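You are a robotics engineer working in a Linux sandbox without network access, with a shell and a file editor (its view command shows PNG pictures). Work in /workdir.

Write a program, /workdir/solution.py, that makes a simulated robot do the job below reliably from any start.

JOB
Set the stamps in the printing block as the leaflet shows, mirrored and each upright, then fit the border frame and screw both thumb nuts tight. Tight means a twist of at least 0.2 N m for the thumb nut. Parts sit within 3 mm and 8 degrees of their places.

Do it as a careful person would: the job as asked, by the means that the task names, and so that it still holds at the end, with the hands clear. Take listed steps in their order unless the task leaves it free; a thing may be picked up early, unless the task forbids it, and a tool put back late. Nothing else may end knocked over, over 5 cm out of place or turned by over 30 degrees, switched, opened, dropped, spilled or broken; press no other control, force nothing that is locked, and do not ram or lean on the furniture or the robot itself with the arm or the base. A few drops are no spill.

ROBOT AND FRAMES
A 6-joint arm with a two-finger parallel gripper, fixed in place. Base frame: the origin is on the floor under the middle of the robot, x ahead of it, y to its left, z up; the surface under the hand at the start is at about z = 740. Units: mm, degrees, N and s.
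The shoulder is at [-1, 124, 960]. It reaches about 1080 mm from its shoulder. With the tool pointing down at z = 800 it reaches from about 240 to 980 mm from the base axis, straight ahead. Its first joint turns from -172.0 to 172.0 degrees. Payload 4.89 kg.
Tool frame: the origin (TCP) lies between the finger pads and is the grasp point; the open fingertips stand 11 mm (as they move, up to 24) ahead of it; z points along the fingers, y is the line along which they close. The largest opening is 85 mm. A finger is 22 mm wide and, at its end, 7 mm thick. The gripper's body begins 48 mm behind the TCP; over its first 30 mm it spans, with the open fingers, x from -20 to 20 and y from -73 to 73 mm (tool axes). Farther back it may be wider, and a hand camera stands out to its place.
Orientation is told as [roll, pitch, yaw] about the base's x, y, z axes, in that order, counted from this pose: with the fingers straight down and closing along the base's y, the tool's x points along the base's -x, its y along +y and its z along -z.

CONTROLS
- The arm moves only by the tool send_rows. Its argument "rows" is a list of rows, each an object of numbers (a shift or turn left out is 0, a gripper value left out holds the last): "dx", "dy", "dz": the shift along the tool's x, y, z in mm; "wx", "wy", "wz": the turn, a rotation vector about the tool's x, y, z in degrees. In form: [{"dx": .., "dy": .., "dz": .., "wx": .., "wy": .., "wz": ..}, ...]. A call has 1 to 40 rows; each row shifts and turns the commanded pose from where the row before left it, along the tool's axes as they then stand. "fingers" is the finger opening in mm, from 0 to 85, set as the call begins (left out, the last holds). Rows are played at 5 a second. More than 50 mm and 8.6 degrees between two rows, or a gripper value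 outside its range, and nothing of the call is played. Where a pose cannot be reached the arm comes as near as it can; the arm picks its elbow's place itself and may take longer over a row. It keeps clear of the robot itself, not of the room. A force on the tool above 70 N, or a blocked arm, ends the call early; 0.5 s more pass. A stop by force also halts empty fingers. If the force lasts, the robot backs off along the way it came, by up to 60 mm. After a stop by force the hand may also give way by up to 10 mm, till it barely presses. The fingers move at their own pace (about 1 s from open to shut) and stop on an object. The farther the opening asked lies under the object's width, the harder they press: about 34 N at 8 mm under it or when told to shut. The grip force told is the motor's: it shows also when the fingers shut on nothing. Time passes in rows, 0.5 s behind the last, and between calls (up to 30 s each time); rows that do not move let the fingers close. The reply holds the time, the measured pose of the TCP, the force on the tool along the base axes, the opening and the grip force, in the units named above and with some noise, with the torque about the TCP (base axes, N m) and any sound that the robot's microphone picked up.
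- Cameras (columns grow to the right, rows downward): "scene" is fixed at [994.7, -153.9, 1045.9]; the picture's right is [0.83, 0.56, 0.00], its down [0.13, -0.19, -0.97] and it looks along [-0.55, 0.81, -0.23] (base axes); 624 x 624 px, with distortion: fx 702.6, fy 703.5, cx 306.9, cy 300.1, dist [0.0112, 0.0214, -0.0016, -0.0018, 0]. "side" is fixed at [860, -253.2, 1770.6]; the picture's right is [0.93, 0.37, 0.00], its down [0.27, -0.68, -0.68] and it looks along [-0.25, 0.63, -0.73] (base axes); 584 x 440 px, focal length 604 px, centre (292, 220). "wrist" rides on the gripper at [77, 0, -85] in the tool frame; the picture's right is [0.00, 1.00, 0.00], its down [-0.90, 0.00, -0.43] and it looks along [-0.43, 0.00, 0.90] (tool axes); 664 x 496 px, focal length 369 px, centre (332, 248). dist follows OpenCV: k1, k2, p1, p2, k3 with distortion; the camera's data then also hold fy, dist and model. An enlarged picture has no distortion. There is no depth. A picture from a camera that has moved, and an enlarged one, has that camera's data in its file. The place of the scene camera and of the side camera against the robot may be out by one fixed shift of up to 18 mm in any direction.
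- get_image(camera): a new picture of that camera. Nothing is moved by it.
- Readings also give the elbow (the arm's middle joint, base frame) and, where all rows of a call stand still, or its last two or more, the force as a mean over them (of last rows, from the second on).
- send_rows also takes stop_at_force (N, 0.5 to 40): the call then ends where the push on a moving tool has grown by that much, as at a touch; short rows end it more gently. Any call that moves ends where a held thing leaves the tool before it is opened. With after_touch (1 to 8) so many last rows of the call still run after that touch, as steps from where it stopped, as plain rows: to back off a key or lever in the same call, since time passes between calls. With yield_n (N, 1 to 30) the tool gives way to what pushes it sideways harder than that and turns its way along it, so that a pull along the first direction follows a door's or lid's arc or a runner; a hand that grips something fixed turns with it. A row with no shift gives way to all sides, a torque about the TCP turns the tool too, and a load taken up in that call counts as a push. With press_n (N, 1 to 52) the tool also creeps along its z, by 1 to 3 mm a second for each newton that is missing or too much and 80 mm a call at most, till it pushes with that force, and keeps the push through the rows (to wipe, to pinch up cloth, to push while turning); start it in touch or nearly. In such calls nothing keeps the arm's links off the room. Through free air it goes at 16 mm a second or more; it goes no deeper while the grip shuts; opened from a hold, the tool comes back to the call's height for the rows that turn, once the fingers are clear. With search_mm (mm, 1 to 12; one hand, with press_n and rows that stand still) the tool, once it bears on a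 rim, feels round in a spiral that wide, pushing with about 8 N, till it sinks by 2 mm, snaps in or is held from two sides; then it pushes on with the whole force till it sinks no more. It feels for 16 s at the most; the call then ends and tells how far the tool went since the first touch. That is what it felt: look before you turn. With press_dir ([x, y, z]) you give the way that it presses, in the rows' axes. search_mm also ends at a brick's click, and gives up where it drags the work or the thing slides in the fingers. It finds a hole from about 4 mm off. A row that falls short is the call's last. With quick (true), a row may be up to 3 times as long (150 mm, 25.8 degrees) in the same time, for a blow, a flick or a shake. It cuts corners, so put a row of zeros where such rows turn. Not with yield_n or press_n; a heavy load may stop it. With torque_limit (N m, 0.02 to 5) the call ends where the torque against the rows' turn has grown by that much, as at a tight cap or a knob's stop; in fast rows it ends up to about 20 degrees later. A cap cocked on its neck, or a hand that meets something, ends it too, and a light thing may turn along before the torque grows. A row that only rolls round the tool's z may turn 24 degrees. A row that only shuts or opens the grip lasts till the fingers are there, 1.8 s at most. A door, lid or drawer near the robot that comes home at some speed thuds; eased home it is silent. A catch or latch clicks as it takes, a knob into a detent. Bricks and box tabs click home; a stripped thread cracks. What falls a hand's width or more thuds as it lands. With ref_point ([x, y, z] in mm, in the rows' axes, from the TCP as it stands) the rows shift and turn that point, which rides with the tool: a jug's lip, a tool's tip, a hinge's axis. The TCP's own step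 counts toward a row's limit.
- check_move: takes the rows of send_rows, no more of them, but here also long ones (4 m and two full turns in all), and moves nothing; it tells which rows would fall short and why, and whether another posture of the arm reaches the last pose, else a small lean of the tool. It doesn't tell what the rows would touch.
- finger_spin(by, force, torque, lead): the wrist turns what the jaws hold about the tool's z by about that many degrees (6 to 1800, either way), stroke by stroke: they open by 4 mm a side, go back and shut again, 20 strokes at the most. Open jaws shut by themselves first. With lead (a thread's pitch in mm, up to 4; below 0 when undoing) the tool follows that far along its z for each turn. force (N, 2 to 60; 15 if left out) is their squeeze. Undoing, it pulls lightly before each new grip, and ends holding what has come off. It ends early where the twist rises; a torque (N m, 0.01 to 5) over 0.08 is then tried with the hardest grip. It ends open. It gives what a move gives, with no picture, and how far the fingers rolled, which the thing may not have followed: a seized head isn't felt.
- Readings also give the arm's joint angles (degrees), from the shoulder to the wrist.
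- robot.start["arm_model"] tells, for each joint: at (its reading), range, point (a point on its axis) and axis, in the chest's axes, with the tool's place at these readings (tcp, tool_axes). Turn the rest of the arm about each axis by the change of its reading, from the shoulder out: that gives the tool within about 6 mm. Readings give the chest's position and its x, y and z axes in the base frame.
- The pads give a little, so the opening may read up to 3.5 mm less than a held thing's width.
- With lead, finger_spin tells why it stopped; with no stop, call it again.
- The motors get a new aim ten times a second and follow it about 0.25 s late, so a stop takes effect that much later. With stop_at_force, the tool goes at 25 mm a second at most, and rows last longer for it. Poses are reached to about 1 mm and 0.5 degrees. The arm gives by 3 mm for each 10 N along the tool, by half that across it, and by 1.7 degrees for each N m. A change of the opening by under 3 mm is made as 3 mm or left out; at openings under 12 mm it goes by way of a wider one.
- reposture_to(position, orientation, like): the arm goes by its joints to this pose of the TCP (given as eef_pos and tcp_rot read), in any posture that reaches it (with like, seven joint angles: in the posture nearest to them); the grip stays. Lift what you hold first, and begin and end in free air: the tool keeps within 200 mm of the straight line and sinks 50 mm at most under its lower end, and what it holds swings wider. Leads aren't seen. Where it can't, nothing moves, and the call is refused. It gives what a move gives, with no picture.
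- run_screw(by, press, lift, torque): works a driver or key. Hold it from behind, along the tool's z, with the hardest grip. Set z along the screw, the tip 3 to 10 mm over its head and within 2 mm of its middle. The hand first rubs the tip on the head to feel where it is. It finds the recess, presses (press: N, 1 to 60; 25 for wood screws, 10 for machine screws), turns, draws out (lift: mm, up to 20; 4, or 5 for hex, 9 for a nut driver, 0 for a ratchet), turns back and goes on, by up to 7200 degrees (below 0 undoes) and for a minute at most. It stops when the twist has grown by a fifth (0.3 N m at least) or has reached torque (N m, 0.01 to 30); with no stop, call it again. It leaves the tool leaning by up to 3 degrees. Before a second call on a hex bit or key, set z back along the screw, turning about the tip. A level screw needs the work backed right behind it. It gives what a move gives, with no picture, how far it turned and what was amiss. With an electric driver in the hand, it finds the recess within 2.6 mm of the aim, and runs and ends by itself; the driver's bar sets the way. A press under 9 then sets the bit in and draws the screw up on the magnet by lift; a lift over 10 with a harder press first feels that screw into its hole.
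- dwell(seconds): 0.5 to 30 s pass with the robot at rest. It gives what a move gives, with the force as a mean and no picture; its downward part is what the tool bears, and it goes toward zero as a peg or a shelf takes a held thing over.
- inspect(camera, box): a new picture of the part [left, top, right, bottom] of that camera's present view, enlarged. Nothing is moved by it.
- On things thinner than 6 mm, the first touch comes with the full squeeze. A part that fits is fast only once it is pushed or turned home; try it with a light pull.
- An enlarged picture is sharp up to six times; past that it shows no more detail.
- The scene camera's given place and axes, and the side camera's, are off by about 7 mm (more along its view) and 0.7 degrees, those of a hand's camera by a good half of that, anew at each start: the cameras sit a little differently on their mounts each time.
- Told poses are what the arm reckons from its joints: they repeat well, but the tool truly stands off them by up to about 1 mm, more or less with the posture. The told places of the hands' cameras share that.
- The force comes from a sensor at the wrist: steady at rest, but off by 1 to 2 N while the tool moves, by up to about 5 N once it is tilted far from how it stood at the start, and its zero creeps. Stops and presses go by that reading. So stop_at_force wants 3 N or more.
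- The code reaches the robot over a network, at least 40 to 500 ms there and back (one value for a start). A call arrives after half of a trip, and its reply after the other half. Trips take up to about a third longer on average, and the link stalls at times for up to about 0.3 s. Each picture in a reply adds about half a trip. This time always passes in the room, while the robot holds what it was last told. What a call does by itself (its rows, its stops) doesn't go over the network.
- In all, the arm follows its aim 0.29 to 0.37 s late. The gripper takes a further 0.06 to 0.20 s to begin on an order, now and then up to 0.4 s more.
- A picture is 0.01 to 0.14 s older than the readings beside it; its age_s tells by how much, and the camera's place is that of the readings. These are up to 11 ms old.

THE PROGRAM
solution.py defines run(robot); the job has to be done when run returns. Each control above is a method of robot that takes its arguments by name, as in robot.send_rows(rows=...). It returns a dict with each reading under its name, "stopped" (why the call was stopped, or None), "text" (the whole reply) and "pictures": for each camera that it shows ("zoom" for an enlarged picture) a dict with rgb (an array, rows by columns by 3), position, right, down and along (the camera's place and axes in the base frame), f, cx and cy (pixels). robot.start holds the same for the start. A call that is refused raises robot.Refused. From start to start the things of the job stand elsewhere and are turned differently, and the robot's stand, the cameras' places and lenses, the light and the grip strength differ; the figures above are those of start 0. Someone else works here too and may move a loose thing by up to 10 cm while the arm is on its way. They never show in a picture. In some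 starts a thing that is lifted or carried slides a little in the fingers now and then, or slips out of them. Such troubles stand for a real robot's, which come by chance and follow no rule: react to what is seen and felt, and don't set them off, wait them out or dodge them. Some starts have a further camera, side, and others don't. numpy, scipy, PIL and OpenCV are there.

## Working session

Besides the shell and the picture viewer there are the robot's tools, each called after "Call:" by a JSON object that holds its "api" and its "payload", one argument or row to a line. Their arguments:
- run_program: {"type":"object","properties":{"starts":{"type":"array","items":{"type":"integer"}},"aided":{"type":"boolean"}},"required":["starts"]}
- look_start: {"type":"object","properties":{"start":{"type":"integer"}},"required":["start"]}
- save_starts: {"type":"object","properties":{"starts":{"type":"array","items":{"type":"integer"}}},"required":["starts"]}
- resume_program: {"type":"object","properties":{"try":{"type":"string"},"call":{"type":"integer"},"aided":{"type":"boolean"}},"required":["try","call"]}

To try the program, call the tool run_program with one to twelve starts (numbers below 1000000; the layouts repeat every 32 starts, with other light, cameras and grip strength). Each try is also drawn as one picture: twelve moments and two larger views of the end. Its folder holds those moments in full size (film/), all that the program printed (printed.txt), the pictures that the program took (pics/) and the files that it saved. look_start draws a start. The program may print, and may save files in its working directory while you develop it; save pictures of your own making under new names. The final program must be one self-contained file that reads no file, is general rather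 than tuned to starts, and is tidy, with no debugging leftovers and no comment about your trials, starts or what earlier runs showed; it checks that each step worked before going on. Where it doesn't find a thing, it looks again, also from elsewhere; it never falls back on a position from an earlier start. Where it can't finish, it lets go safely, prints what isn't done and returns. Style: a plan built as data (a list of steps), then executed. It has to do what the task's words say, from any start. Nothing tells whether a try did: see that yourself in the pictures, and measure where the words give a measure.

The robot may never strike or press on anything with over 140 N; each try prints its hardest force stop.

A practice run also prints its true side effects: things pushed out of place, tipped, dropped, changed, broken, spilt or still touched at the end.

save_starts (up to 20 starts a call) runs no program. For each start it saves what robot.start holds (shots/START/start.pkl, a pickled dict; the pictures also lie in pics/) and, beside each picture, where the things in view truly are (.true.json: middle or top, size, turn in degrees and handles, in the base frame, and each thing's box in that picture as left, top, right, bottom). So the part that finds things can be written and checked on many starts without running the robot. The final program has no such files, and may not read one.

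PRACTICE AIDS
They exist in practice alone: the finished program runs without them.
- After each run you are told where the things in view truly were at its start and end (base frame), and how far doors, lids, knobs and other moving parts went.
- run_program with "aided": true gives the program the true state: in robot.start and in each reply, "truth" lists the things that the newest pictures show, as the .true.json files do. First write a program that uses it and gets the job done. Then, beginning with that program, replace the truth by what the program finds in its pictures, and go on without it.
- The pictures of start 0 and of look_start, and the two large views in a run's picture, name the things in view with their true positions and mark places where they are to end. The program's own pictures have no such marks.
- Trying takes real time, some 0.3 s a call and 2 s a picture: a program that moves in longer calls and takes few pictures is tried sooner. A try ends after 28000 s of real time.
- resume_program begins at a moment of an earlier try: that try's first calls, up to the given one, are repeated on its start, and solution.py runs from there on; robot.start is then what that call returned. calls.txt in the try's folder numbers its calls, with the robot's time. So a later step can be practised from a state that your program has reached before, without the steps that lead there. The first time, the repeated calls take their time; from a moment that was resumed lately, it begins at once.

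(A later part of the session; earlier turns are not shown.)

View /workdir/pics/m0.png

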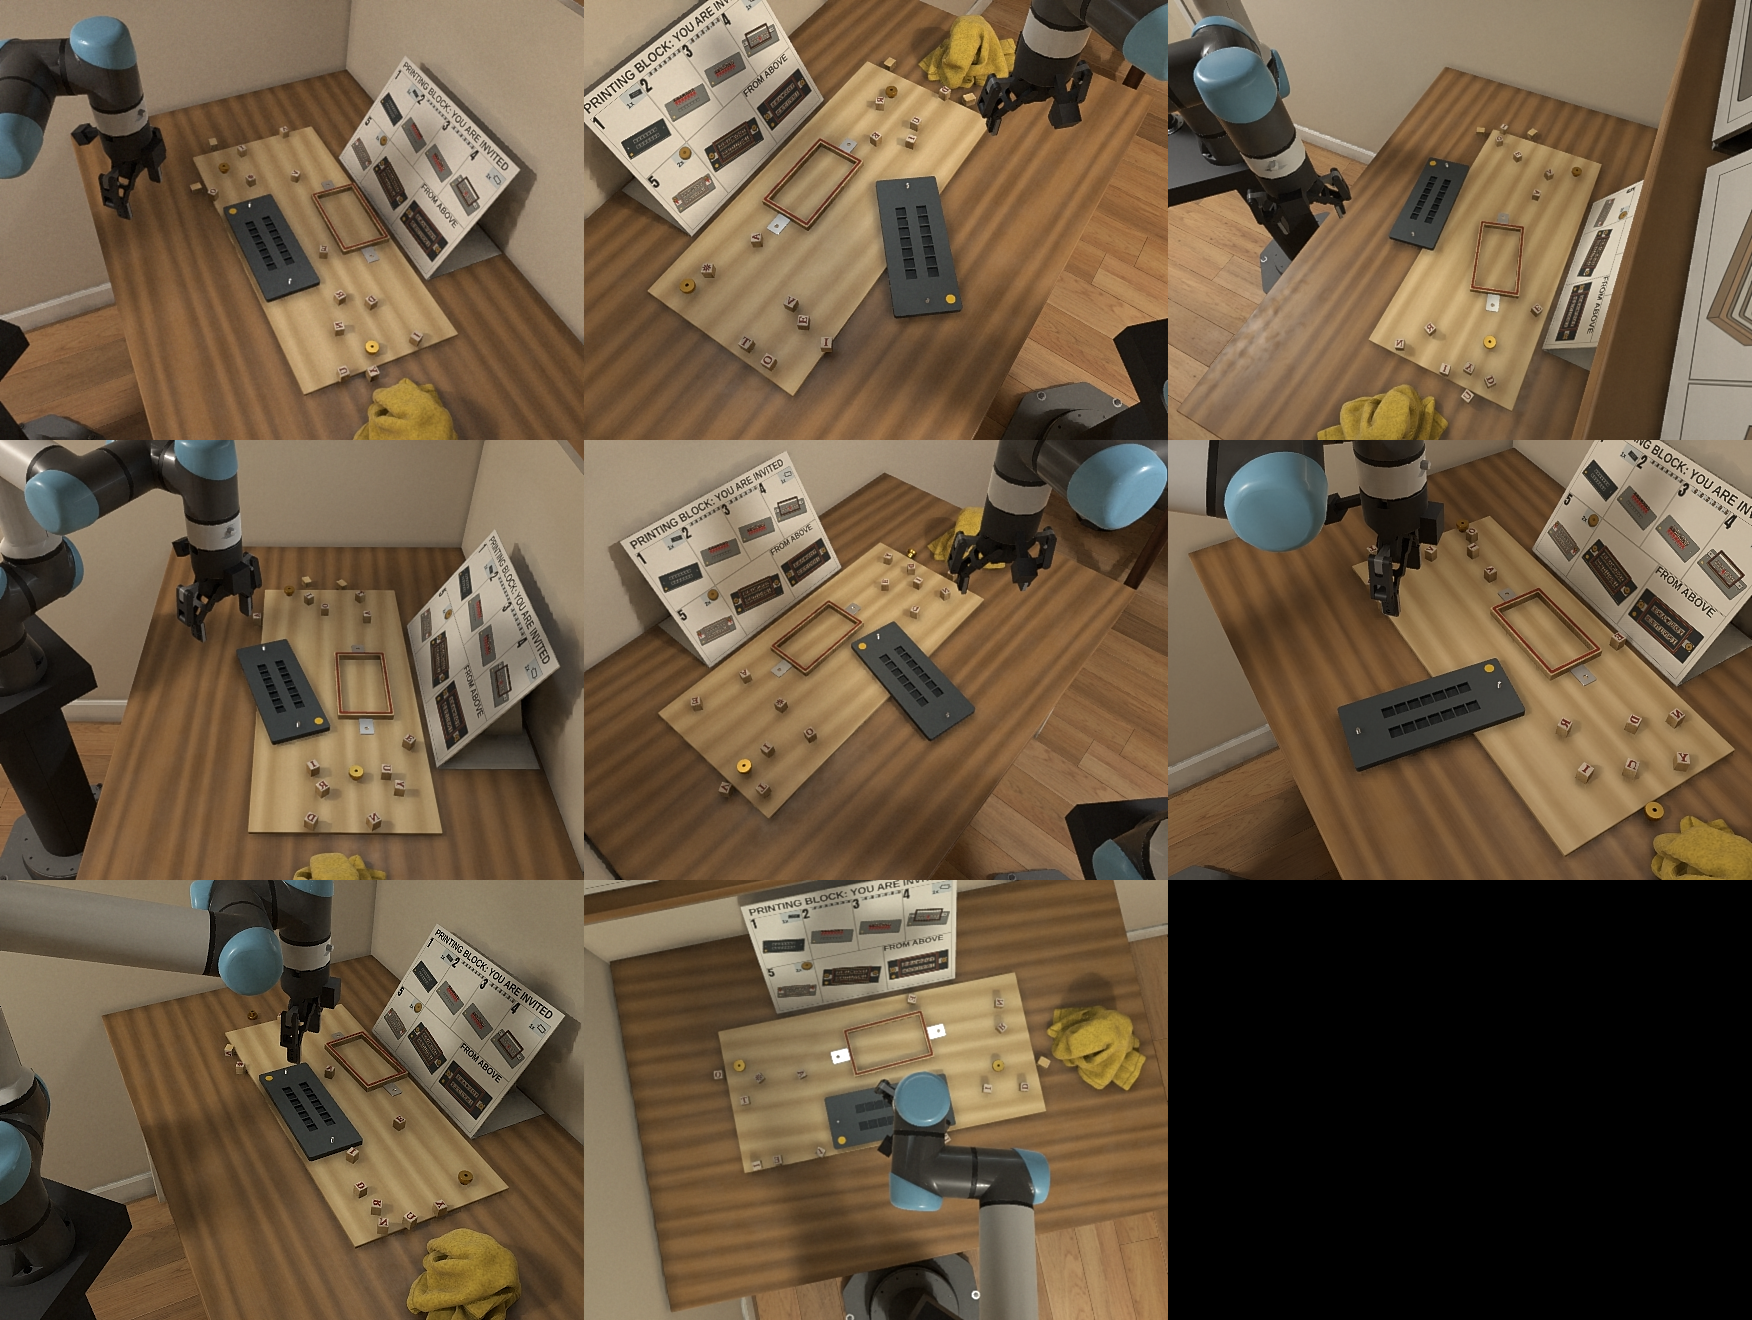

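View /workdir/pics/m1.png

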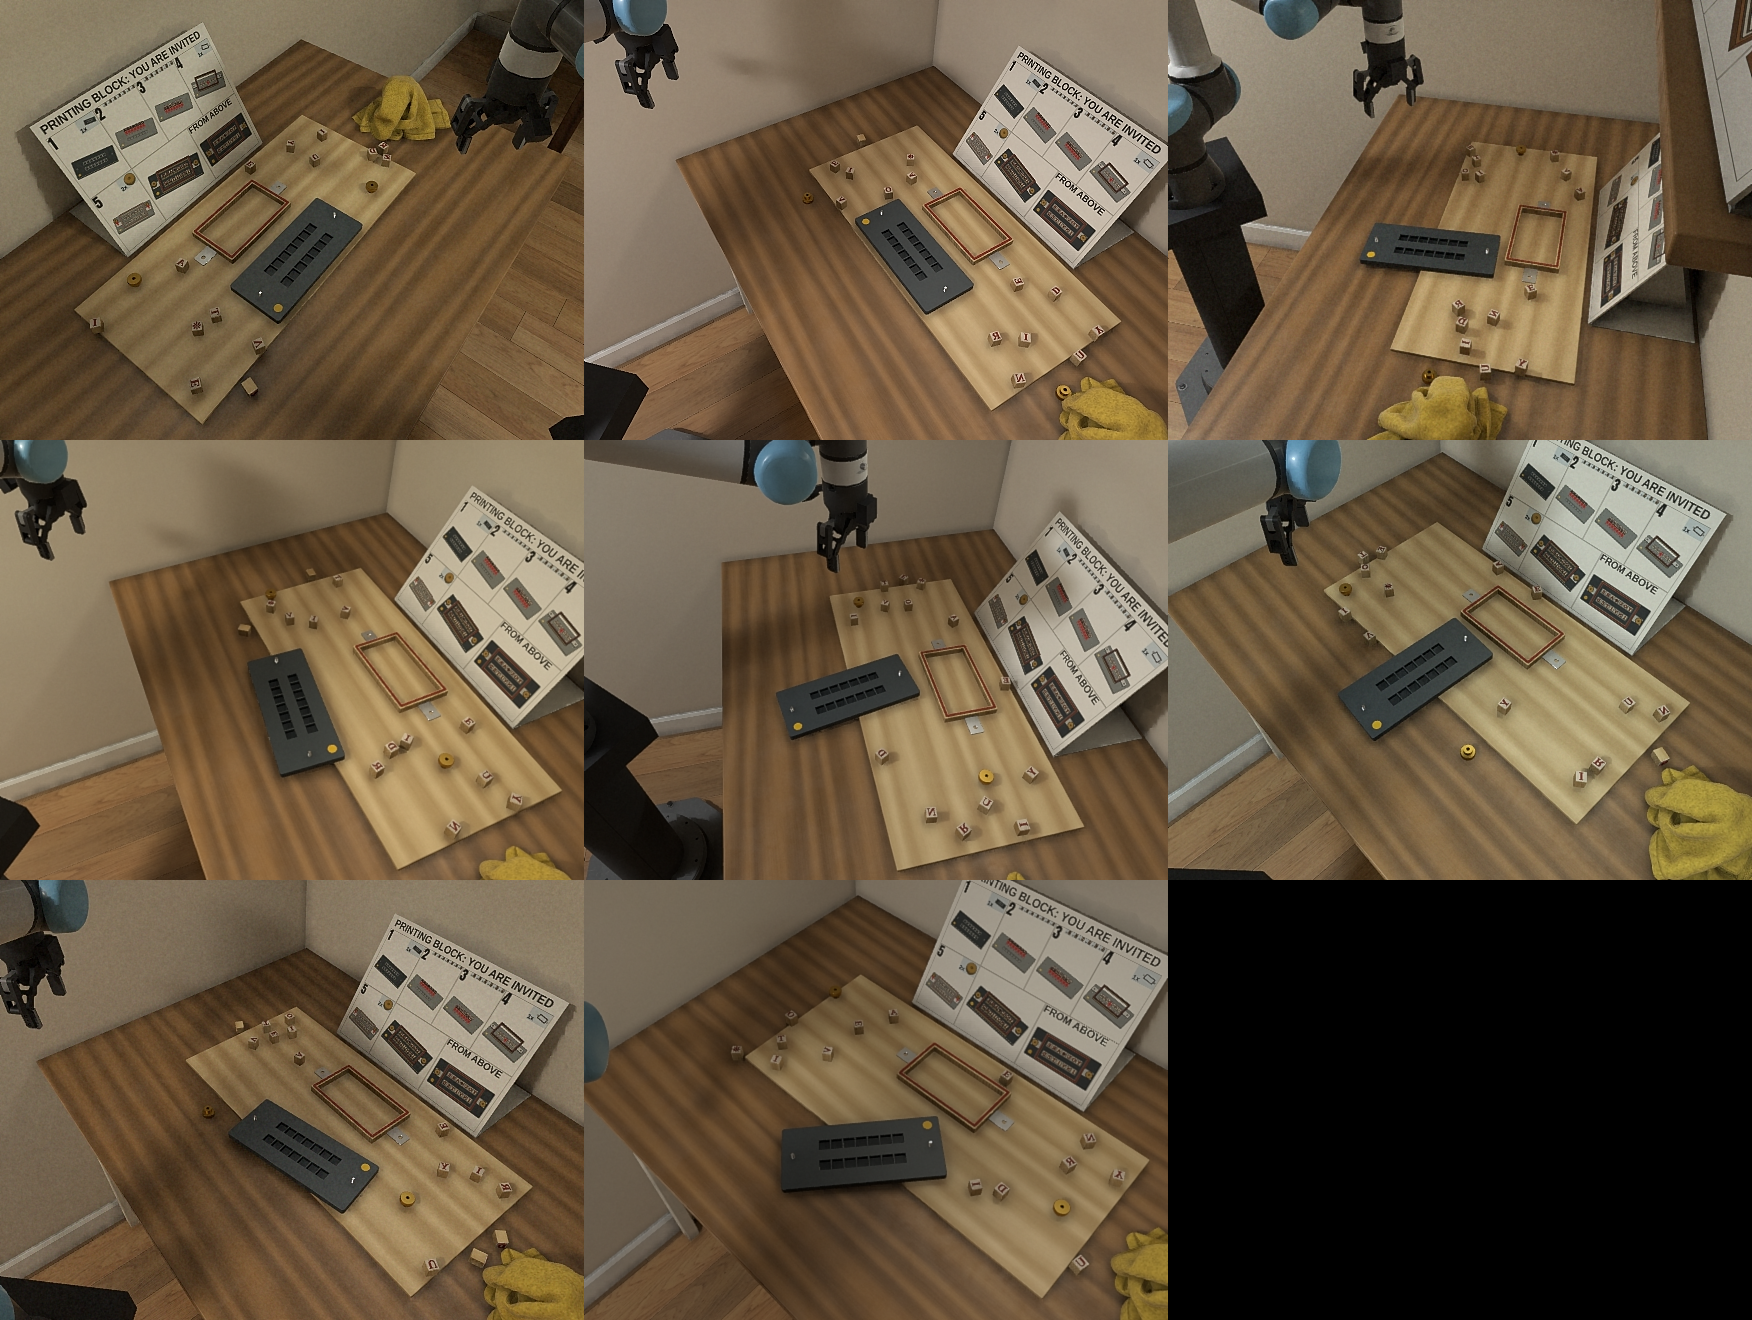

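View /workdir/pics/m2.png

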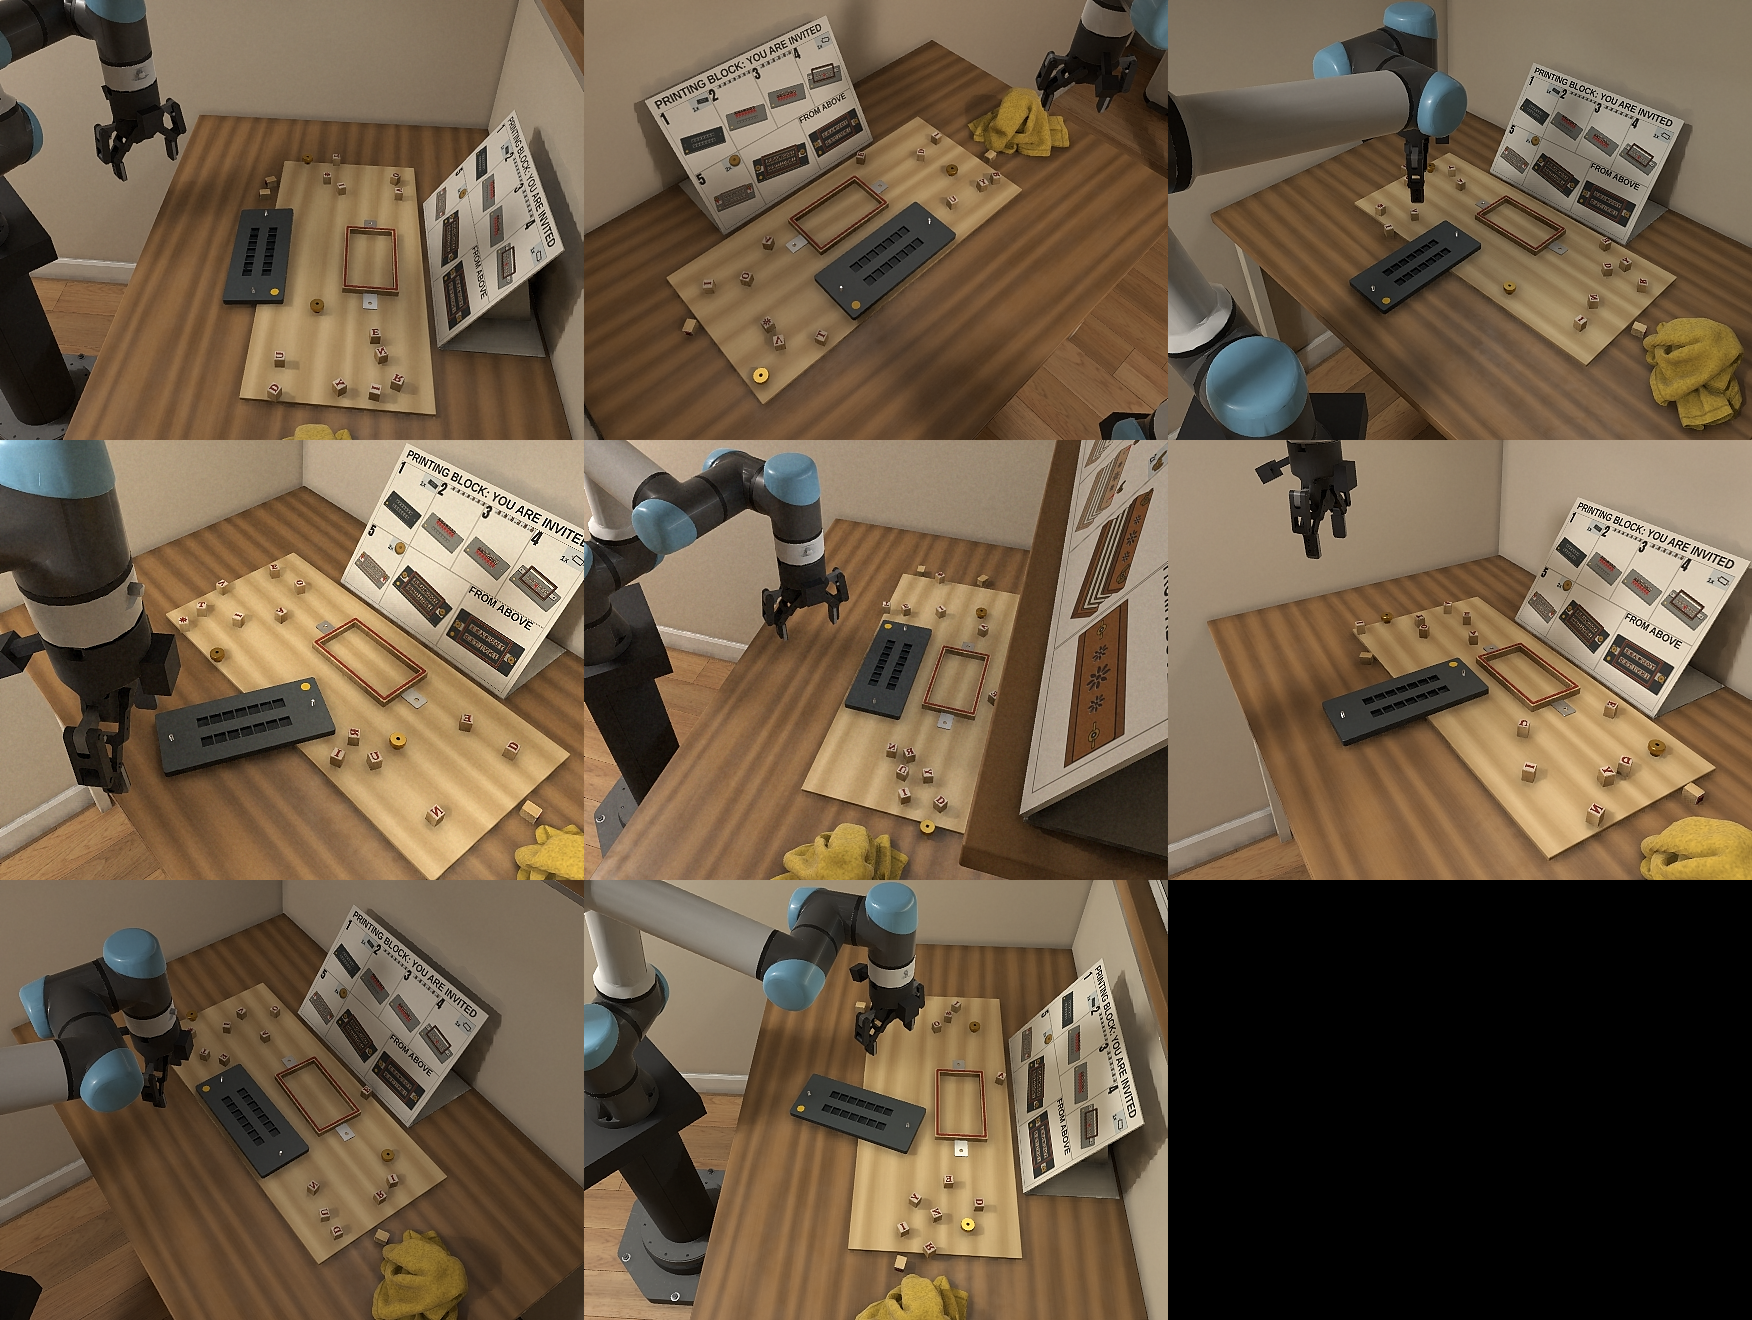

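View /workdir/pics/m3.png

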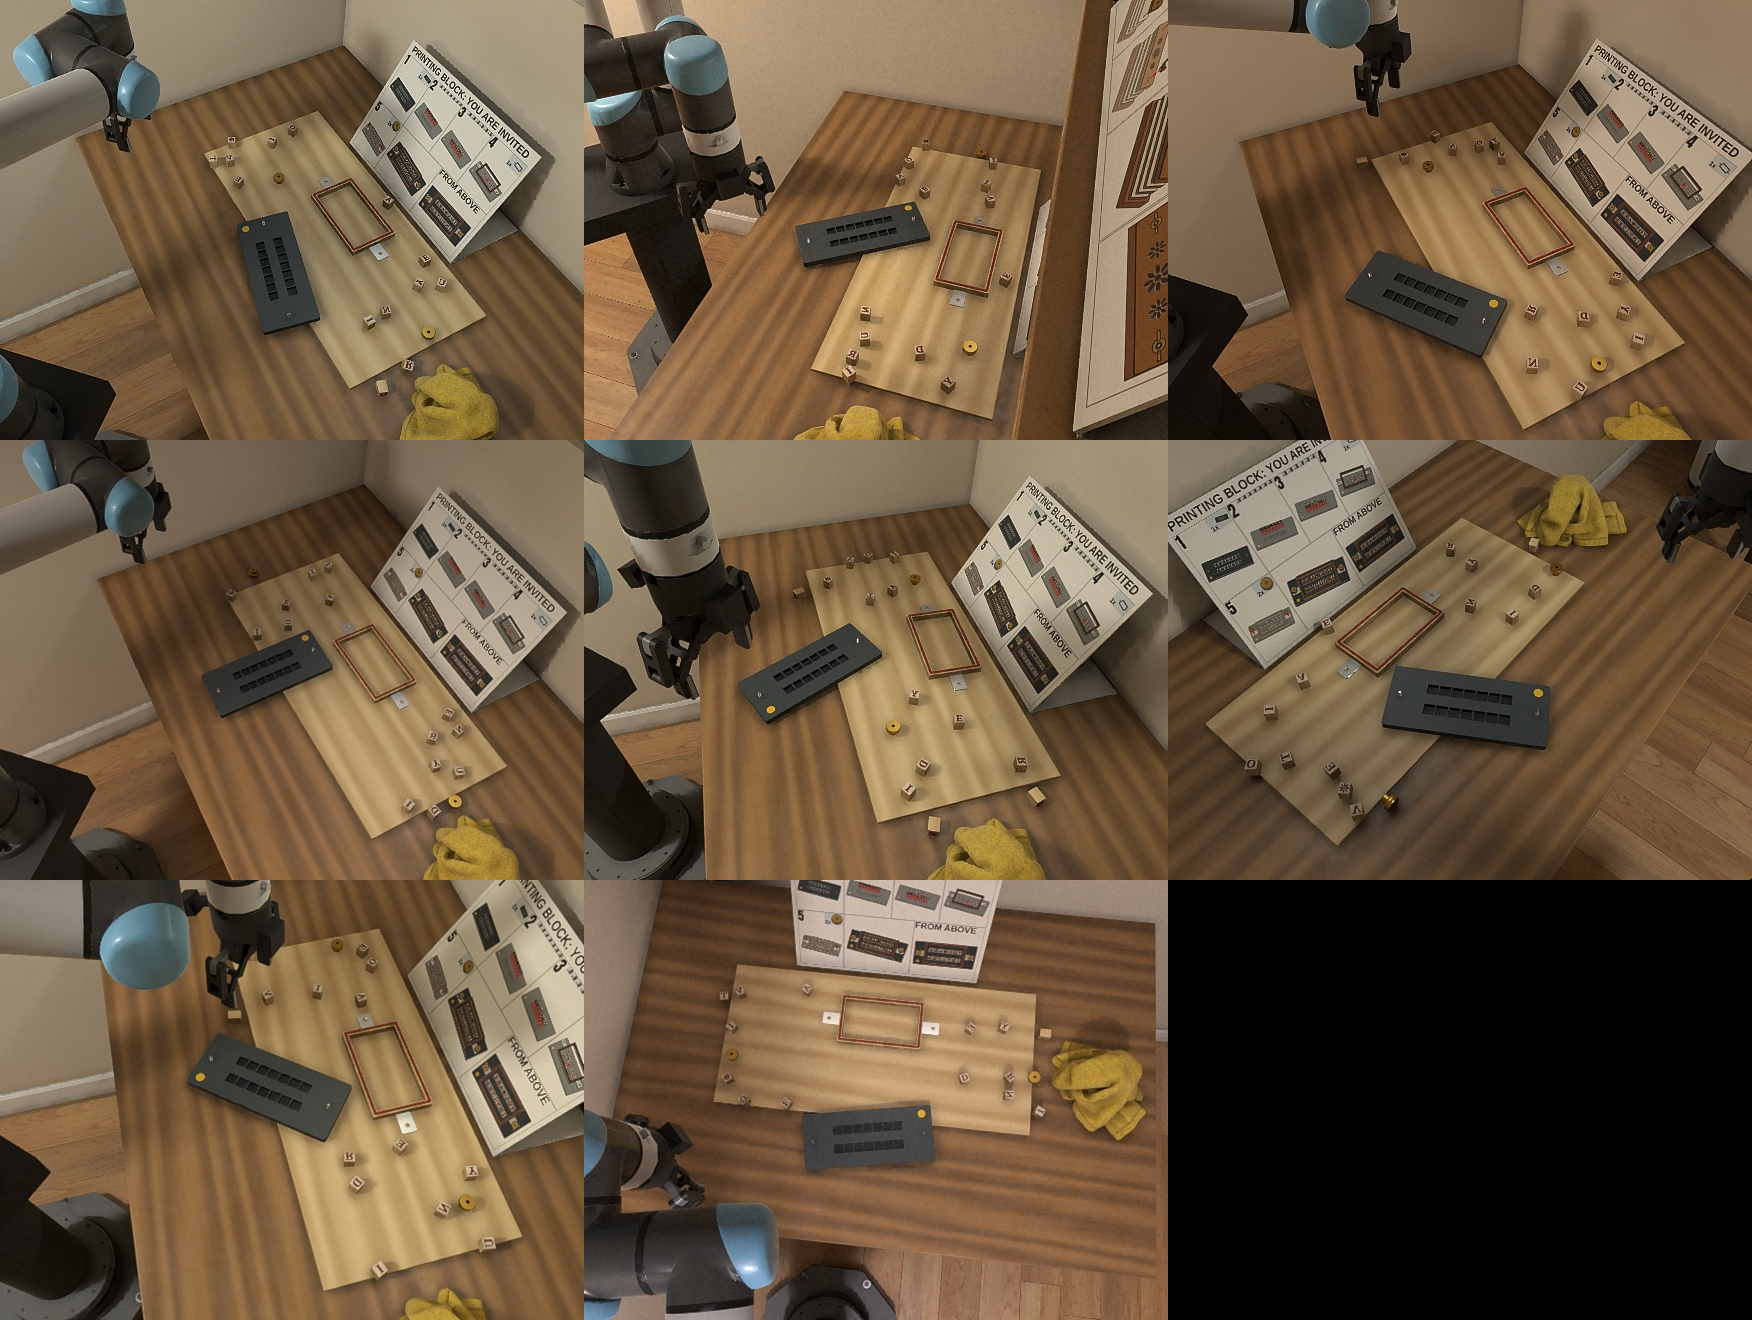

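```bash
cd /workdir; mkdir -p dev; cat > dev/lib0.py <<'E'
import numpy as np, pickle, math, time
from scipy.spatial.transform import Rotation as Rot
R0=np.diag([-1.,1.,-1.])
def rot_of(rpy): return Rot.from_euler('xyz',rpy,degrees=True).as_matrix()@R0
def tool(yaw,pitch=0): return Rot.from_euler('z',yaw,degrees=True).as_matrix()@Rot.from_euler('y',pitch,degrees=True).as_matrix()@R0
class Arm:
    def __init__(s,robot):
        s.r=robot; s.last=robot.start; s.sync(); s.log=[]
    def sync(s):
        s.p=np.array(s.last['eef_pos'],float); s.R=rot_of(s.last['tcp_rot'])
    def rows(s,p,R,step=45,astep=8):
        rv=Rot.from_matrix(s.R.T@R).as_rotvec()
        n=max(1,math.ceil(np.linalg.norm(p-s.p)/step),math.ceil(np.degrees(np.linalg.norm(rv))/astep))
        out=[];Rk=s.R
        for i in range(n):
            d=Rk.T@((p-s.p)/n); w=np.degrees(rv)/n
            out.append(dict(zip(('dx','dy','dz','wx','wy','wz'),map(float,[*d,*w]))))
            Rk=Rk@Rot.from_rotvec(rv/n).as_matrix()
        return out
    def go(s,p,R=None,step=45,astep=8,hold=0,**kw):
        p=np.array(p,float); R=s.R if R is None else R
        t=time.time()
        s.last=s.r.send_rows(rows=s.rows(p,R,step,astep)+[{}]*hold,**kw)
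        s.p,s.R=p,R
        s.show(time.time()-t)
        if s.last['stopped']: s.sync()
        return s.last
    def show(s,dt=0):
        L=s.last
        print('t',L['time_s'],'pos',L['eef_pos'],'err',np.round(np.array(L['eef_pos'])-s.p,1),'rot',L['tcp_rot'],'F',L['force'],'M',L['moment'],'w',L['width'],L['grip_force'],'J',L['joint angles'],L['stopped'],list(L['pictures']),round(dt,2))
    def pic(s,cam='wrist',box=None,tag=''):
        t=time.time()
        r=s.r.get_image(camera=cam) if box is None else s.r.inspect(camera=cam,box=[float(b) for b in box])
        p=list(r['pictures'].values())[0]
        s.log.append((tag,r))
        print('pic',len(s.log)-1,tag,p['rgb'].shape,p['f'],p['cx'],p['cy'],round(time.time()-t,2),r.get('time_s'))
        return r
    def save(s): pickle.dump(s.log,open('log.pkl','wb'))
    def look(s,x,yaw,dist=130,pitch=0,**kw):
        R=tool(yaw,pitch); cam=np.array(x,float)-dist*(R@np.array([-0.43,0,0.903]))
        return s.go(cam-R@np.array([77,0,-85.]),R,hold=2,**kw)
def zbox(pic,x,zoom):
    d=np.array(x)-pic['position']; u=pic['cx']+pic['f']*(d@pic['right'])/(d@pic['along']); v=pic['cy']+pic['f']*(d@pic['down'])/(d@pic['along'])
    h,w=pic['rgb'].shape[:2]
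    a,b=w/zoom/2,h/zoom/2
    u=min(max(u,a),w-a);v=min(max(v,b),h-b)
    return [u-a,v-b,u+a,v+b]
E
cat dev/lib0.py > solution.py; cat >> solution.py <<'E'
def run(robot):
    a=Arm(robot)
    print(robot.start.get('truth'))
    a.go([450,480,1000],tool(45))
    print(a.last['text']); print(a.last.keys())
    r=a.pic(tag='over'); print(r['text'], r.keys())
    a.go([520,560,950],tool(45,-30),hold=2)
    r=a.pic(tag='leaf')
    for b in [(0,0,332,248),(332,0,664,248),(166,124,498,372)]:
        r=a.pic(box=b,tag='leafz')
    print(r['text'])
    a.look([496,525,760],45,dist=230)
    a.pic(tag='block')
    a.pic(box=(166,124,498,372),tag='blockz')
    a.pic('side',tag='side')
    a.save()
E
```

```text
(no output)
```

Call:
{"api": "run_program", "payload": {
  "starts": [0],
  "aided": true
}}

```text
start 0: the program ran to its end; ended at 8 s after 11 calls; force stops 0; side effects: none; picture: runs/004_start0/film.png
truly, at the start (base frame, mm): printing block middle [496.0, 525.0, 761.0], turned -45.0 degrees; letter y stamp middle [797.0, 312.0, 753.0], turned -46.0 degrees; letter o stamp middle [316.0, 612.0, 761.0], turned 84.0 degrees; letter u stamp middle [747.0, 287.0, 761.0], turned 134.0 degrees; flower stamp middle [377.0, 690.0, 761.0], turned 148.0 degrees; letter a stamp middle [471.0, 744.0, 761.0], turned -93.0 degrees; letter r stamp middle [687.0, 445.0, 761.0], turned -34.0 degrees; letter e stamp middle [616.0, 545.0, 761.0], turned 15.0 degrees; letter i stamp middle [853.0, 410.0, 761.0], turned 71.0 degrees; letter n stamp middle [708.0, 375.0, 761.0], turned 124.0 degrees; letter v stamp middle [382.0, 888.0, 761.0], turned -124.0 degrees; letter i stamp middle [312.0, 779.0, 761.0], turned 59.0 degrees; letter t stamp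 middle [224.0, 789.0, 749.0], turned -139.0 degrees; letter e stamp middle [262.0, 623.0, 749.0], turned 137.0 degrees; letter d stamp middle [749.0, 458.0, 761.0], turned 57.0 degrees; border frame middle [632.0, 669.0, 756.0], turned 133.0 degrees
truly, at the end (base frame, mm): printing block middle [496.0, 525.0, 761.0], turned -45.0 degrees; letter y stamp middle [797.0, 312.0, 753.0], turned -46.0 degrees; letter o stamp middle [316.0, 612.0, 761.0], turned 84.0 degrees; letter u stamp middle [747.0, 287.0, 761.0], turned 134.0 degrees; flower stamp middle [377.0, 690.0, 761.0], turned 148.0 degrees; letter a stamp middle [471.0, 744.0, 761.0], turned -93.0 degrees; letter r stamp middle [687.0, 445.0, 761.0], turned -34.0 degrees; letter e stamp middle [616.0, 545.0, 761.0], turned 15.0 degrees; letter i stamp middle [853.0, 410.0, 761.0], turned 71.0 degrees; letter n stamp middle [708.0, 375.0, 761.0], turned 124.0 degrees; letter v stamp middle [382.0, 888.0, 761.0], turned -124.0 degrees; letter i stamp middle [312.0, 779.0, 761.0], turned 59.0 degrees; letter t stamp middle [224.0, 789.0, 749.0], turned -139.0 degrees; letter e stamp middle [262.0, 623.0, 749.0], turned 137.0 degrees; letter d stamp middle [749.0, 458.0, 761.0], turned 57.0 degrees; border frame middle [632.0, 669.0, 756.0], turned 133.0 degrees
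'yaw': -124.0, 'tilt': 0, 'foot_top_z': [748.0, 773.0]}, {'name': 'letter i stamp', 'centre': [312.0, 779.0, 761.0], 'size': [18.0, 18.0, 26.0], 'yaw': 59.0, 'tilt': 0, 'foot_top_z': [748.0, 773.0]}, {'name': 'letter t stamp', 'centre': [224.0, 789.0, 749.0], 'size': [18.0, 18.0, 26.0], 'yaw': -139.0, 'tilt': 90, 'foot_top_z': [740.0, 758.0]}, {'name': 'letter e stamp', 'centre': [262.0, 623.0, 749.0], 'size': [18.0, 18.0, 26.0], 'yaw': 137.0, 'tilt': 90, 'foot_top_z': [740.0, 758.0]}, {'name': 'letter d stamp', 'centre': [749.0, 458.0, 761.0], 'size': [18.0, 18.0, 26.0], 'yaw': 57.0, 'tilt': 0, 'foot_top_z': [748.0, 773.0]}, {'name': 'border frame', 'centre': [632.0, 669.0, 756.0], 'size': [266.0, 112.0, 16.0], 'yaw': 133.0, 'tilt': 0, 'foot_top_z': [748.0, 764.0]}]
t 2.0 pos [449.8, 480.8, 1000.1] err [-0.2  0.8  0.1] rot [0.1, 0.4, 45.1] F [-0.3, -0.5, 1.6] M [0.06, -0.04, 0.01] w 85.1 0.0 J [38.4, 18.2, 0.0, 89.7, 107.6, 90.0, -6.6] None [] 0.88
time_s: 2.0
eef_pos: [449.8, 480.8, 1000.1]
tcp_rot: [0.1, 0.4, 45.1]
force: [-0.3, -0.5, 1.6]
moment: [0.06, -0.04, 0.01]
width: 85.1
grip_force: 0.0
joint angles: [38.4, 18.2, 0.0, 89.7, 107.6, 90.0, -6.6]
elbow: [160.2, 88.0, 1363.9]
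joints allow a turn about the tool's z of: [180.0, -160.0]
chest position: [-0.1, 0.1, 960.0]
chest axes: [[1.0, 0.0, 0.0], [0.0, 1.0, 0.0], [0.0, 0.0, 1.0]]
dict_keys(['stopped', 'text', 'time_s', 'eef_pos', 'tcp_rot', 'force', 'moment', 'width', 'grip_force', 'joint angles', 'elbow', "joints allow a turn about the tool's z of", 'chest position', 'chest axes', 'truth', 'pictures'])
pic 0 over (496, 664, 3) 369.1 332.0 248.0 0.44 None
taken dict_keys(['stopped', 'text', 'taken', 'truth', 'pictures'])
t 4.3 pos [519.2, 559.9, 950.9] err [-0.8 -0.1  0.9] rot [-0.1, -29.9, 45.0] F [0.1, -1.6, -0.6] M [0.23, -0.02, 0.07] w 85.1 0.0 J [39.0, 25.9, 0.0, 100.2, 155.9, 87.1, -5.2] None [] 0.94
pic 1 leaf (496, 664, 3) 369.1 332.0 248.0 0.44 None
pic 2 leafz (496, 664, 3) 738.2 664.0 496.0 0.39 None
pic 3 leafz (496, 664, 3) 738.2 0.0 496.0 0.37 None
pic 4 leafz (496, 664, 3) 738.2 332.0 248.0 0.47 None
2.00 times; it has an f, cx and cy of its own
t 7.5 pos [480.2, 510.0, 882.7] err [-0.3  0.5  0. ] rot [-0.1, 0.1, 45.0] F [0.7, 0.1, 1.1] M [-0.02, 0.1, 0.01] w 85.1 0.1 J [38.8, 30.0, 0.0, 91.3, 121.2, 90.1, -6.1] None [] 0.94
pic 5 block (496, 664, 3) 369.1 332.0 248.0 0.38 None
pic 6 blockz (496, 664, 3) 738.2 332.0 248.0 0.39 None
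pic 7 side (440, 584, 3) 604.4 292.0 220.0 0.35 None
```

```bash
cd /workdir; ls -R runs/004_start0 | head -60; cat runs/004_start0/calls.txt | cut -c1-200
```

```text
runs/004_start0:
calls.txt
film
film.png
log.pkl
pics
printed.txt
solution.py

runs/004_start0/film:
00_0s.png
01_0s.png
02_0s.png
03_5s.png
04_5s.png
05_5s.png
06_5s.png
07_5s.png
08_5s.png
09_8s.png
10_8s.png
11_8s.png

runs/004_start0/pics:
000_scene.json
000_scene.png
000_side.json
000_side.png
000_wrist.json
000_wrist.png
002_wrist.json
002_wrist.png
004_wrist.json
004_wrist.png
005_zoom.json
005_zoom.png
006_zoom.json
006_zoom.png
008_zoom.json
008_zoom.png
010_wrist.json
010_wrist.png
011_zoom.json
011_zoom.png
012_side.json
012_side.png
1 2.0 s send_rows
2 2.1 s get_image
3 4.3 s send_rows
4 4.5 s get_image
5 4.8 s inspect
6 5.1 s inspect
7 5.4 s inspect
8 7.5 s send_rows
9 7.7 s get_image
10 8.0 s inspect
11 8.3 s get_image
```

View /workdir/runs/004_start0/pics/004_wrist.png

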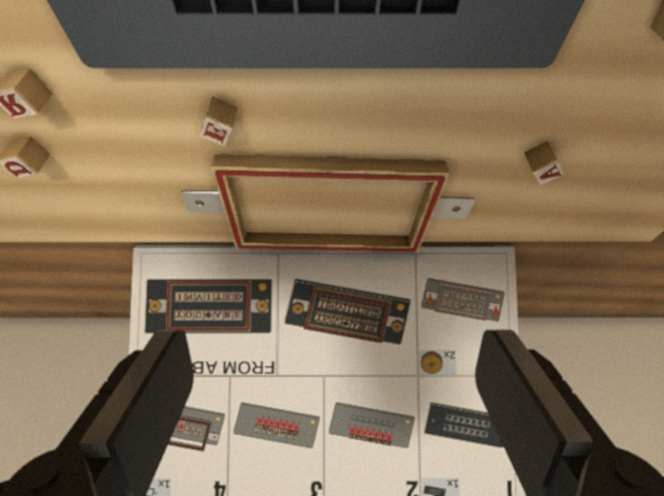

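View /workdir/runs/004_start0/pics/010_wrist.png

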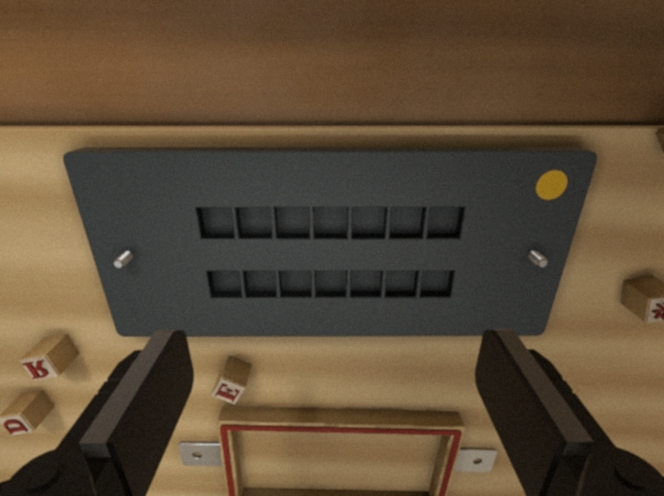

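```bash
cd /workdir; cat dev/lib0.py > solution.py; cat >> solution.py <<'E'
def run(robot):
    a=Arm(robot)
    a.go([450,480,1000],tool(45))
    a.go([545,585,950],tool(45,-48),hold=3)
    p=a.pic(tag='leaf')['pictures']['wrist']
    for b in [(110,170,110+166,170+124),(250,170,250+166,170+124),(390,170,390+166,170+124),(110,280,110+221,280+165),(330,280,330+221,280+165)]:
        r=a.pic(box=b,tag='leafz')
    a.go([450,480,950],tool(45))
    # block from several sides
    for yaw,pitch in [(45,25),(45,0),(135,0),(-45,0)]:
        a.look([496,525,760],yaw,dist=240,pitch=pitch)
        p=a.pic(tag='block')['pictures']['wrist']
        for x in ([496,525,760],[496+85,525-85,760],[496-85,525+85,760]):
            a.pic(box=zbox(p,x,3 if x[0]==496 else 6),tag='blockz')
    for yaw,pitch in [(45,25),(45,0),(-45,0)]:
        a.look([632,669,760],yaw,dist=240,pitch=pitch)
        p=a.pic(tag='frame')['pictures']['wrist']
        for x in ([632+75,669-80,756],[632-75,669+80,756]):
            a.pic(box=zbox(p,x,3),tag='framez')
    a.look([750,400,760],45,dist=220,pitch=15)
    p=a.pic(tag='stamps')['pictures']['wrist']
    for x in ([687,445,765],[749,458,765],[708,375,765],[765,345,755]):
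        a.pic(box=zbox(p,x,6),tag='stampz')
    a.look([765,345,755],45,dist=200,pitch=-25)
    p=a.pic(tag='stamps')['pictures']['wrist']
    a.pic(box=zbox(p,[765,345,755],6),tag='stampz')
    a.go(a.p+[0,0,100])
    a.look([300,700,755],45,dist=230,pitch=15)
    p=a.pic(tag='stamps')['pictures']['wrist']
    for x in ([262,623,749],[224,789,749],[377,690,765],[316,612,765]):
        a.pic(box=zbox(p,x,6),tag='stampz')
    a.save()
E
```

```text
(no output)
```

Call:
{"api": "run_program", "payload": {
  "starts": [0]
}}

```text
start 0: the program ran to its end; ended at 52 s after 57 calls; force stops 0; side effects: none; picture: runs/005_start0/film.png
truly, at the start (base frame, mm): printing block middle [496.0, 525.0, 761.0], turned -45.0 degrees; letter y stamp middle [797.0, 312.0, 753.0], turned -46.0 degrees; letter o stamp middle [316.0, 612.0, 761.0], turned 84.0 degrees; letter u stamp middle [747.0, 287.0, 761.0], turned 134.0 degrees; flower stamp middle [377.0, 690.0, 761.0], turned 148.0 degrees; letter a stamp middle [471.0, 744.0, 761.0], turned -93.0 degrees; letter r stamp middle [687.0, 445.0, 761.0], turned -34.0 degrees; letter e stamp middle [616.0, 545.0, 761.0], turned 15.0 degrees; letter i stamp middle [853.0, 410.0, 761.0], turned 71.0 degrees; letter n stamp middle [708.0, 375.0, 761.0], turned 124.0 degrees; letter v stamp middle [382.0, 888.0, 761.0], turned -124.0 degrees; letter i stamp middle [312.0, 779.0, 761.0], turned 59.0 degrees; letter t stamp middle [224.0, 789.0, 749.0], turned -139.0 degrees; letter e stamp middle [262.0, 623.0, 749.0], turned 137.0 degrees; letter d stamp middle [749.0, 458.0, 761.0], turned 57.0 degrees; border frame middle [632.0, 669.0, 756.0], turned 133.0 degrees
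truly, at the end (base frame, mm): printing block middle [496.0, 525.0, 761.0], turned -45.0 degrees; letter y stamp middle [797.0, 312.0, 753.0], turned -46.0 degrees; letter o stamp middle [316.0, 612.0, 761.0], turned 84.0 degrees; letter u stamp middle [747.0, 287.0, 761.0], turned 134.0 degrees; flower stamp middle [377.0, 690.0, 761.0], turned 148.0 degrees; letter a stamp middle [471.0, 744.0, 761.0], turned -93.0 degrees; letter r stamp middle [687.0, 445.0, 761.0], turned -34.0 degrees; letter e stamp middle [616.0, 545.0, 761.0], turned 15.0 degrees; letter i stamp middle [853.0, 410.0, 761.0], turned 71.0 degrees; letter n stamp middle [708.0, 375.0, 761.0], turned 124.0 degrees; letter v stamp middle [382.0, 888.0, 761.0], turned -124.0 degrees; letter i stamp middle [312.0, 779.0, 761.0], turned 59.0 degrees; letter t stamp middle [224.0, 789.0, 749.0], turned -139.0 degrees; letter e stamp middle [262.0, 623.0, 749.0], turned 137.0 degrees; letter d stamp middle [749.0, 458.0, 761.0], turned 57.0 degrees; border frame middle [632.0, 669.0, 756.0], turned 133.0 degrees
] err [-61.5 -51.6   0.1] rot [-4.8, 16.4, 12.9] F [-0.4, -0.3, 1.5] M [0.03, -0.12, 0.02] w 85.1 0.0 J [40.0, 74.2, 0.0, 4.7, 62.2, 86.9, 26.0] None [] 1.12
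pic 22 frame (496, 664, 3) 369.1 332.0 248.0 0.58 None
pic 23 framez (496, 664, 3) 1107.4 610.6 -199.2 0.54 None
pic 24 framez (496, 664, 3) 1106.8 -264.8 227.0 0.51 None
t 32.2 pos [537.0, 625.1, 883.5] err [-76.5 -25.4  -8.2] rot [-4.6, -8.2, 14.8] F [0.1, -0.1, 0.7] M [0.0, 0.05, 0.01] w 85.1 0.1 J [45.4, 44.5, 0.0, 67.8, 117.1, 98.1, 30.6] None [] 0.93
pic 25 frame (496, 664, 3) 369.1 332.0 248.0 0.75 None
pic 26 framez (496, 664, 3) 1107.4 572.5 -70.2 0.63 None
pic 27 framez (496, 664, 3) 1106.9 -254.9 208.9 0.55 None
t 36.7 pos [555.9, 657.3, 885.4] err [-57.6 -30.2  -6.3] rot [8.4, -4.5, -75.8] F [-0.1, -0.7, 1.3] M [0.09, 0.03, 0.01] w 85.1 0.0 J [46.0, 49.7, 0.0, 58.0, 112.5, 98.2, 121.1] None [] 1.46
pic 28 frame (496, 664, 3) 369.1 332.0 248.0 0.92 None
pic 29 framez (496, 664, 3) 1107.4 -79.5 55.8 0.76 None
pic 30 framez (496, 664, 3) 1107.4 301.2 744.1 0.53 None
t 41.3 pos [541.0, 342.5, 877.9] err [-217.8  -66.3    3.6] rot [-4.4, 6.6, 13.6] F [-0.2, 0.1, 1.2] M [0.0, -0.03, 0.01] w 85.1 0.1 J [23.7, 25.2, 0.0, 97.9, 115.9, 93.2, 10.0] None [] 1.53
pic 31 stamps (496, 664, 3) 369.1 332.0 248.0 0.52 None
pic 32 stampz (496, 664, 3) 2213.6 -266.0 -991.4 0.53 None
pic 33 stampz (496, 664, 3) 2213.6 -203.0 -991.4 0.51 None
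pic 34 stampz (496, 664, 3) 2213.6 340.4 -991.4 0.71 None
pic 35 stampz (496, 664, 3) 2213.6 650.2 -991.4 0.63 None
t 45.0 pos [473.1, 271.1, 833.6] err [-257.6  -39.6   -4.2] rot [-5.3, -33.3, 17.0] F [-0.5, -0.8, 0.5] M [0.06, 0.0, 0.05] w 85.1 0.0 J [21.4, 21.4, 0.0, 141.6, 196.0, 97.7, 3.7] None [] 0.9
pic 36 stamps (496, 664, 3) 369.1 332.0 248.0 0.76 None
pic 37 stampz (496, 664, 3) 2213.6 299.9 -406.6 0.6 None
t 47.0 pos [457.6, 275.3, 932.0] err [-273.1  -35.4   -5.8] rot [-5.3, -33.3, 17.0] F [-0.4, -0.9, 0.1] M [0.09, -0.04, 0.04] w 85.1 0.0 J [23.0, 1.9, 0.0, 139.2, 173.9, 98.6, 5.1] None [] 0.59
t 50.8 pos [308.6, 828.6, 825.3] err [  1.1 121.1 -53.9] rot [-4.5, 6.8, 13.8] F [0.2, -0.4, 1.2] M [0.07, 0.01, 0.0] w 85.1 0.1 J [63.7, 68.8, 0.0, 26.3, 87.3, 87.7, 49.5] None [] 1.48
pic 38 stamps (496, 664, 3) 369.1 332.0 248.0 0.81 None
pic 39 stampz (496, 664, 3) 2213.6 1991.2 1429.2 0.8 None
pic 40 stampz (496, 664, 3) 2213.6 498.1 1393.8 0.7 None
pic 41 stampz (496, 664, 3) 2213.6 1991.2 -217.7 0.66 None
pic 42 stampz (496, 664, 3) 2213.6 1991.2 729.3 0.55 None
```

```bash
cd /workdir; grep '^t ' runs/005_start0/printed.txt | cut -c1-220 | head -9; cat > dev/mont.py <<'E'
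import pickle,sys,numpy as np
from PIL import Image
def mont(ims,out,cols=3,scale=1,rot=False):
    ims=[Image.fromarray(np.asarray(i)) for i in ims]
    if rot: ims=[i.rotate(180) for i in ims]
    w=int(max(i.width for i in ims)*scale);h=int(max(i.height for i in ims)*scale)
    W=Image.new('RGB',(w*cols,h*((len(ims)+cols-1)//cols)))
    for k,i in enumerate(ims): W.paste(i.resize((int(i.width*scale),int(i.height*scale)),Image.LANCZOS),(w*(k%cols),h*(k//cols)))
    W.save(out)
if __name__=='__main__':
    L=pickle.load(open(sys.argv[1]+'/log.pkl','rb'))
    idx=eval(sys.argv[2])
    mont([list(L[i][1]['pictures'].values())[0]['rgb'] for i in idx],'pics/v.png',int(sys.argv[3]),float(sys.argv[4]),len(sys.argv)>5)
E
python3 dev/mont.py runs/005_start0 "range(6)" 3 0.9 r
```

```text
t 1.9 pos [449.7, 480.8, 1000.1] err [-0.3  0.8  0.1] rot [0.1, 0.3, 44.9] F [-0.2, -0.8, 1.5] M [0.11, -0.02, 0.01] w 85.1 0.0 J [38.5, 18.2, 0.0, 89.8, 107.7, 90.0, -6.4] None [] 0.87
t 4.6 pos [544.6, 585.4, 949.9] err [-0.4  0.4 -0.1] rot [0.2, -47.8, 44.8] F [0.4, -1.5, -1.2] M [0.23, -0.05, 0.11] w 85.1 0.1 J [38.7, 32.1, 0.0, 103.8, 183.5, 85.3, -4.1] None [] 1.09
t 8.4 pos [448.9, 479.9, 950.5] err [-1.1 -0.1  0.5] rot [0.1, 0.1, 45.0] F [0.0, 0.1, 0.6] M [-0.01, 0.01, 0.01] w 85.1 0.1 J [38.4, 20.4, 0.0, 94.7, 115.0, 89.9, -6.6] None [] 0.9
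t 10.5 pos [518.4, 547.7, 890.8] err [-0.2  0.1  0.3] rot [0.1, 25.3, 45.1] F [-0.5, 0.3, 2.2] M [0.01, -0.16, 0.05] w 85.1 0.1 J [40.0, 51.1, 0.0, 49.9, 75.8, 92.1, -4.6] None [] 0.87
t 13.7 pos [477.5, 506.3, 891.9] err [ 0.  -0.2  0.2] rot [0.0, 0.2, 45.0] F [0.0, -0.3, 1.3] M [0.02, 0.0, 0.02] w 85.1 0.0 J [38.7, 28.8, 0.0, 91.5, 120.2, 90.1, -6.3] None [] 0.89
t 18.5 pos [514.8, 506.6, 892.1] err [0.3 0.1 0.4] rot [0.1, -0.3, 135.1] F [-0.6, -0.1, 1.1] M [-0.01, -0.09, 0.02] w 85.1 0.1 J [36.6, 31.7, 0.0, 86.8, 118.3, 89.7, -98.5] None [] 1.49
t 25.5 pos [477.1, 543.4, 891.6] err [-0.4 -0.1 -0.1] rot [-0.2, 0.0, -45.1] F [0.1, -0.9, 1.1] M [0.12, 0.0, 0.0] w 85.1 0.1 J [41.2, 32.3, 0.0, 85.9, 118.0, 90.0, 86.3] None [] 2.46
t 29.2 pos [593.1, 640.0, 890.6] err [-61.5 -51.6   0.1] rot [-4.8, 16.4, 12.9] F [-0.4, -0.3, 1.5] M [0.03, -0.12, 0.02] w 85.1 0.0 J [40.0, 74.2, 0.0, 4.7, 62.2, 86.9, 26.0] None [] 1.12
t 32.2 pos [537.0, 625.1, 883.5] err [-76.5 -25.4  -8.2] rot [-4.6, -8.2, 14.8] F [0.1, -0.1, 0.7] M [0.0, 0.05, 0.01] w 85.1 0.1 J [45.4, 44.5, 0.0, 67.8, 117.1, 98.1, 30.6] None [] 0.93
```

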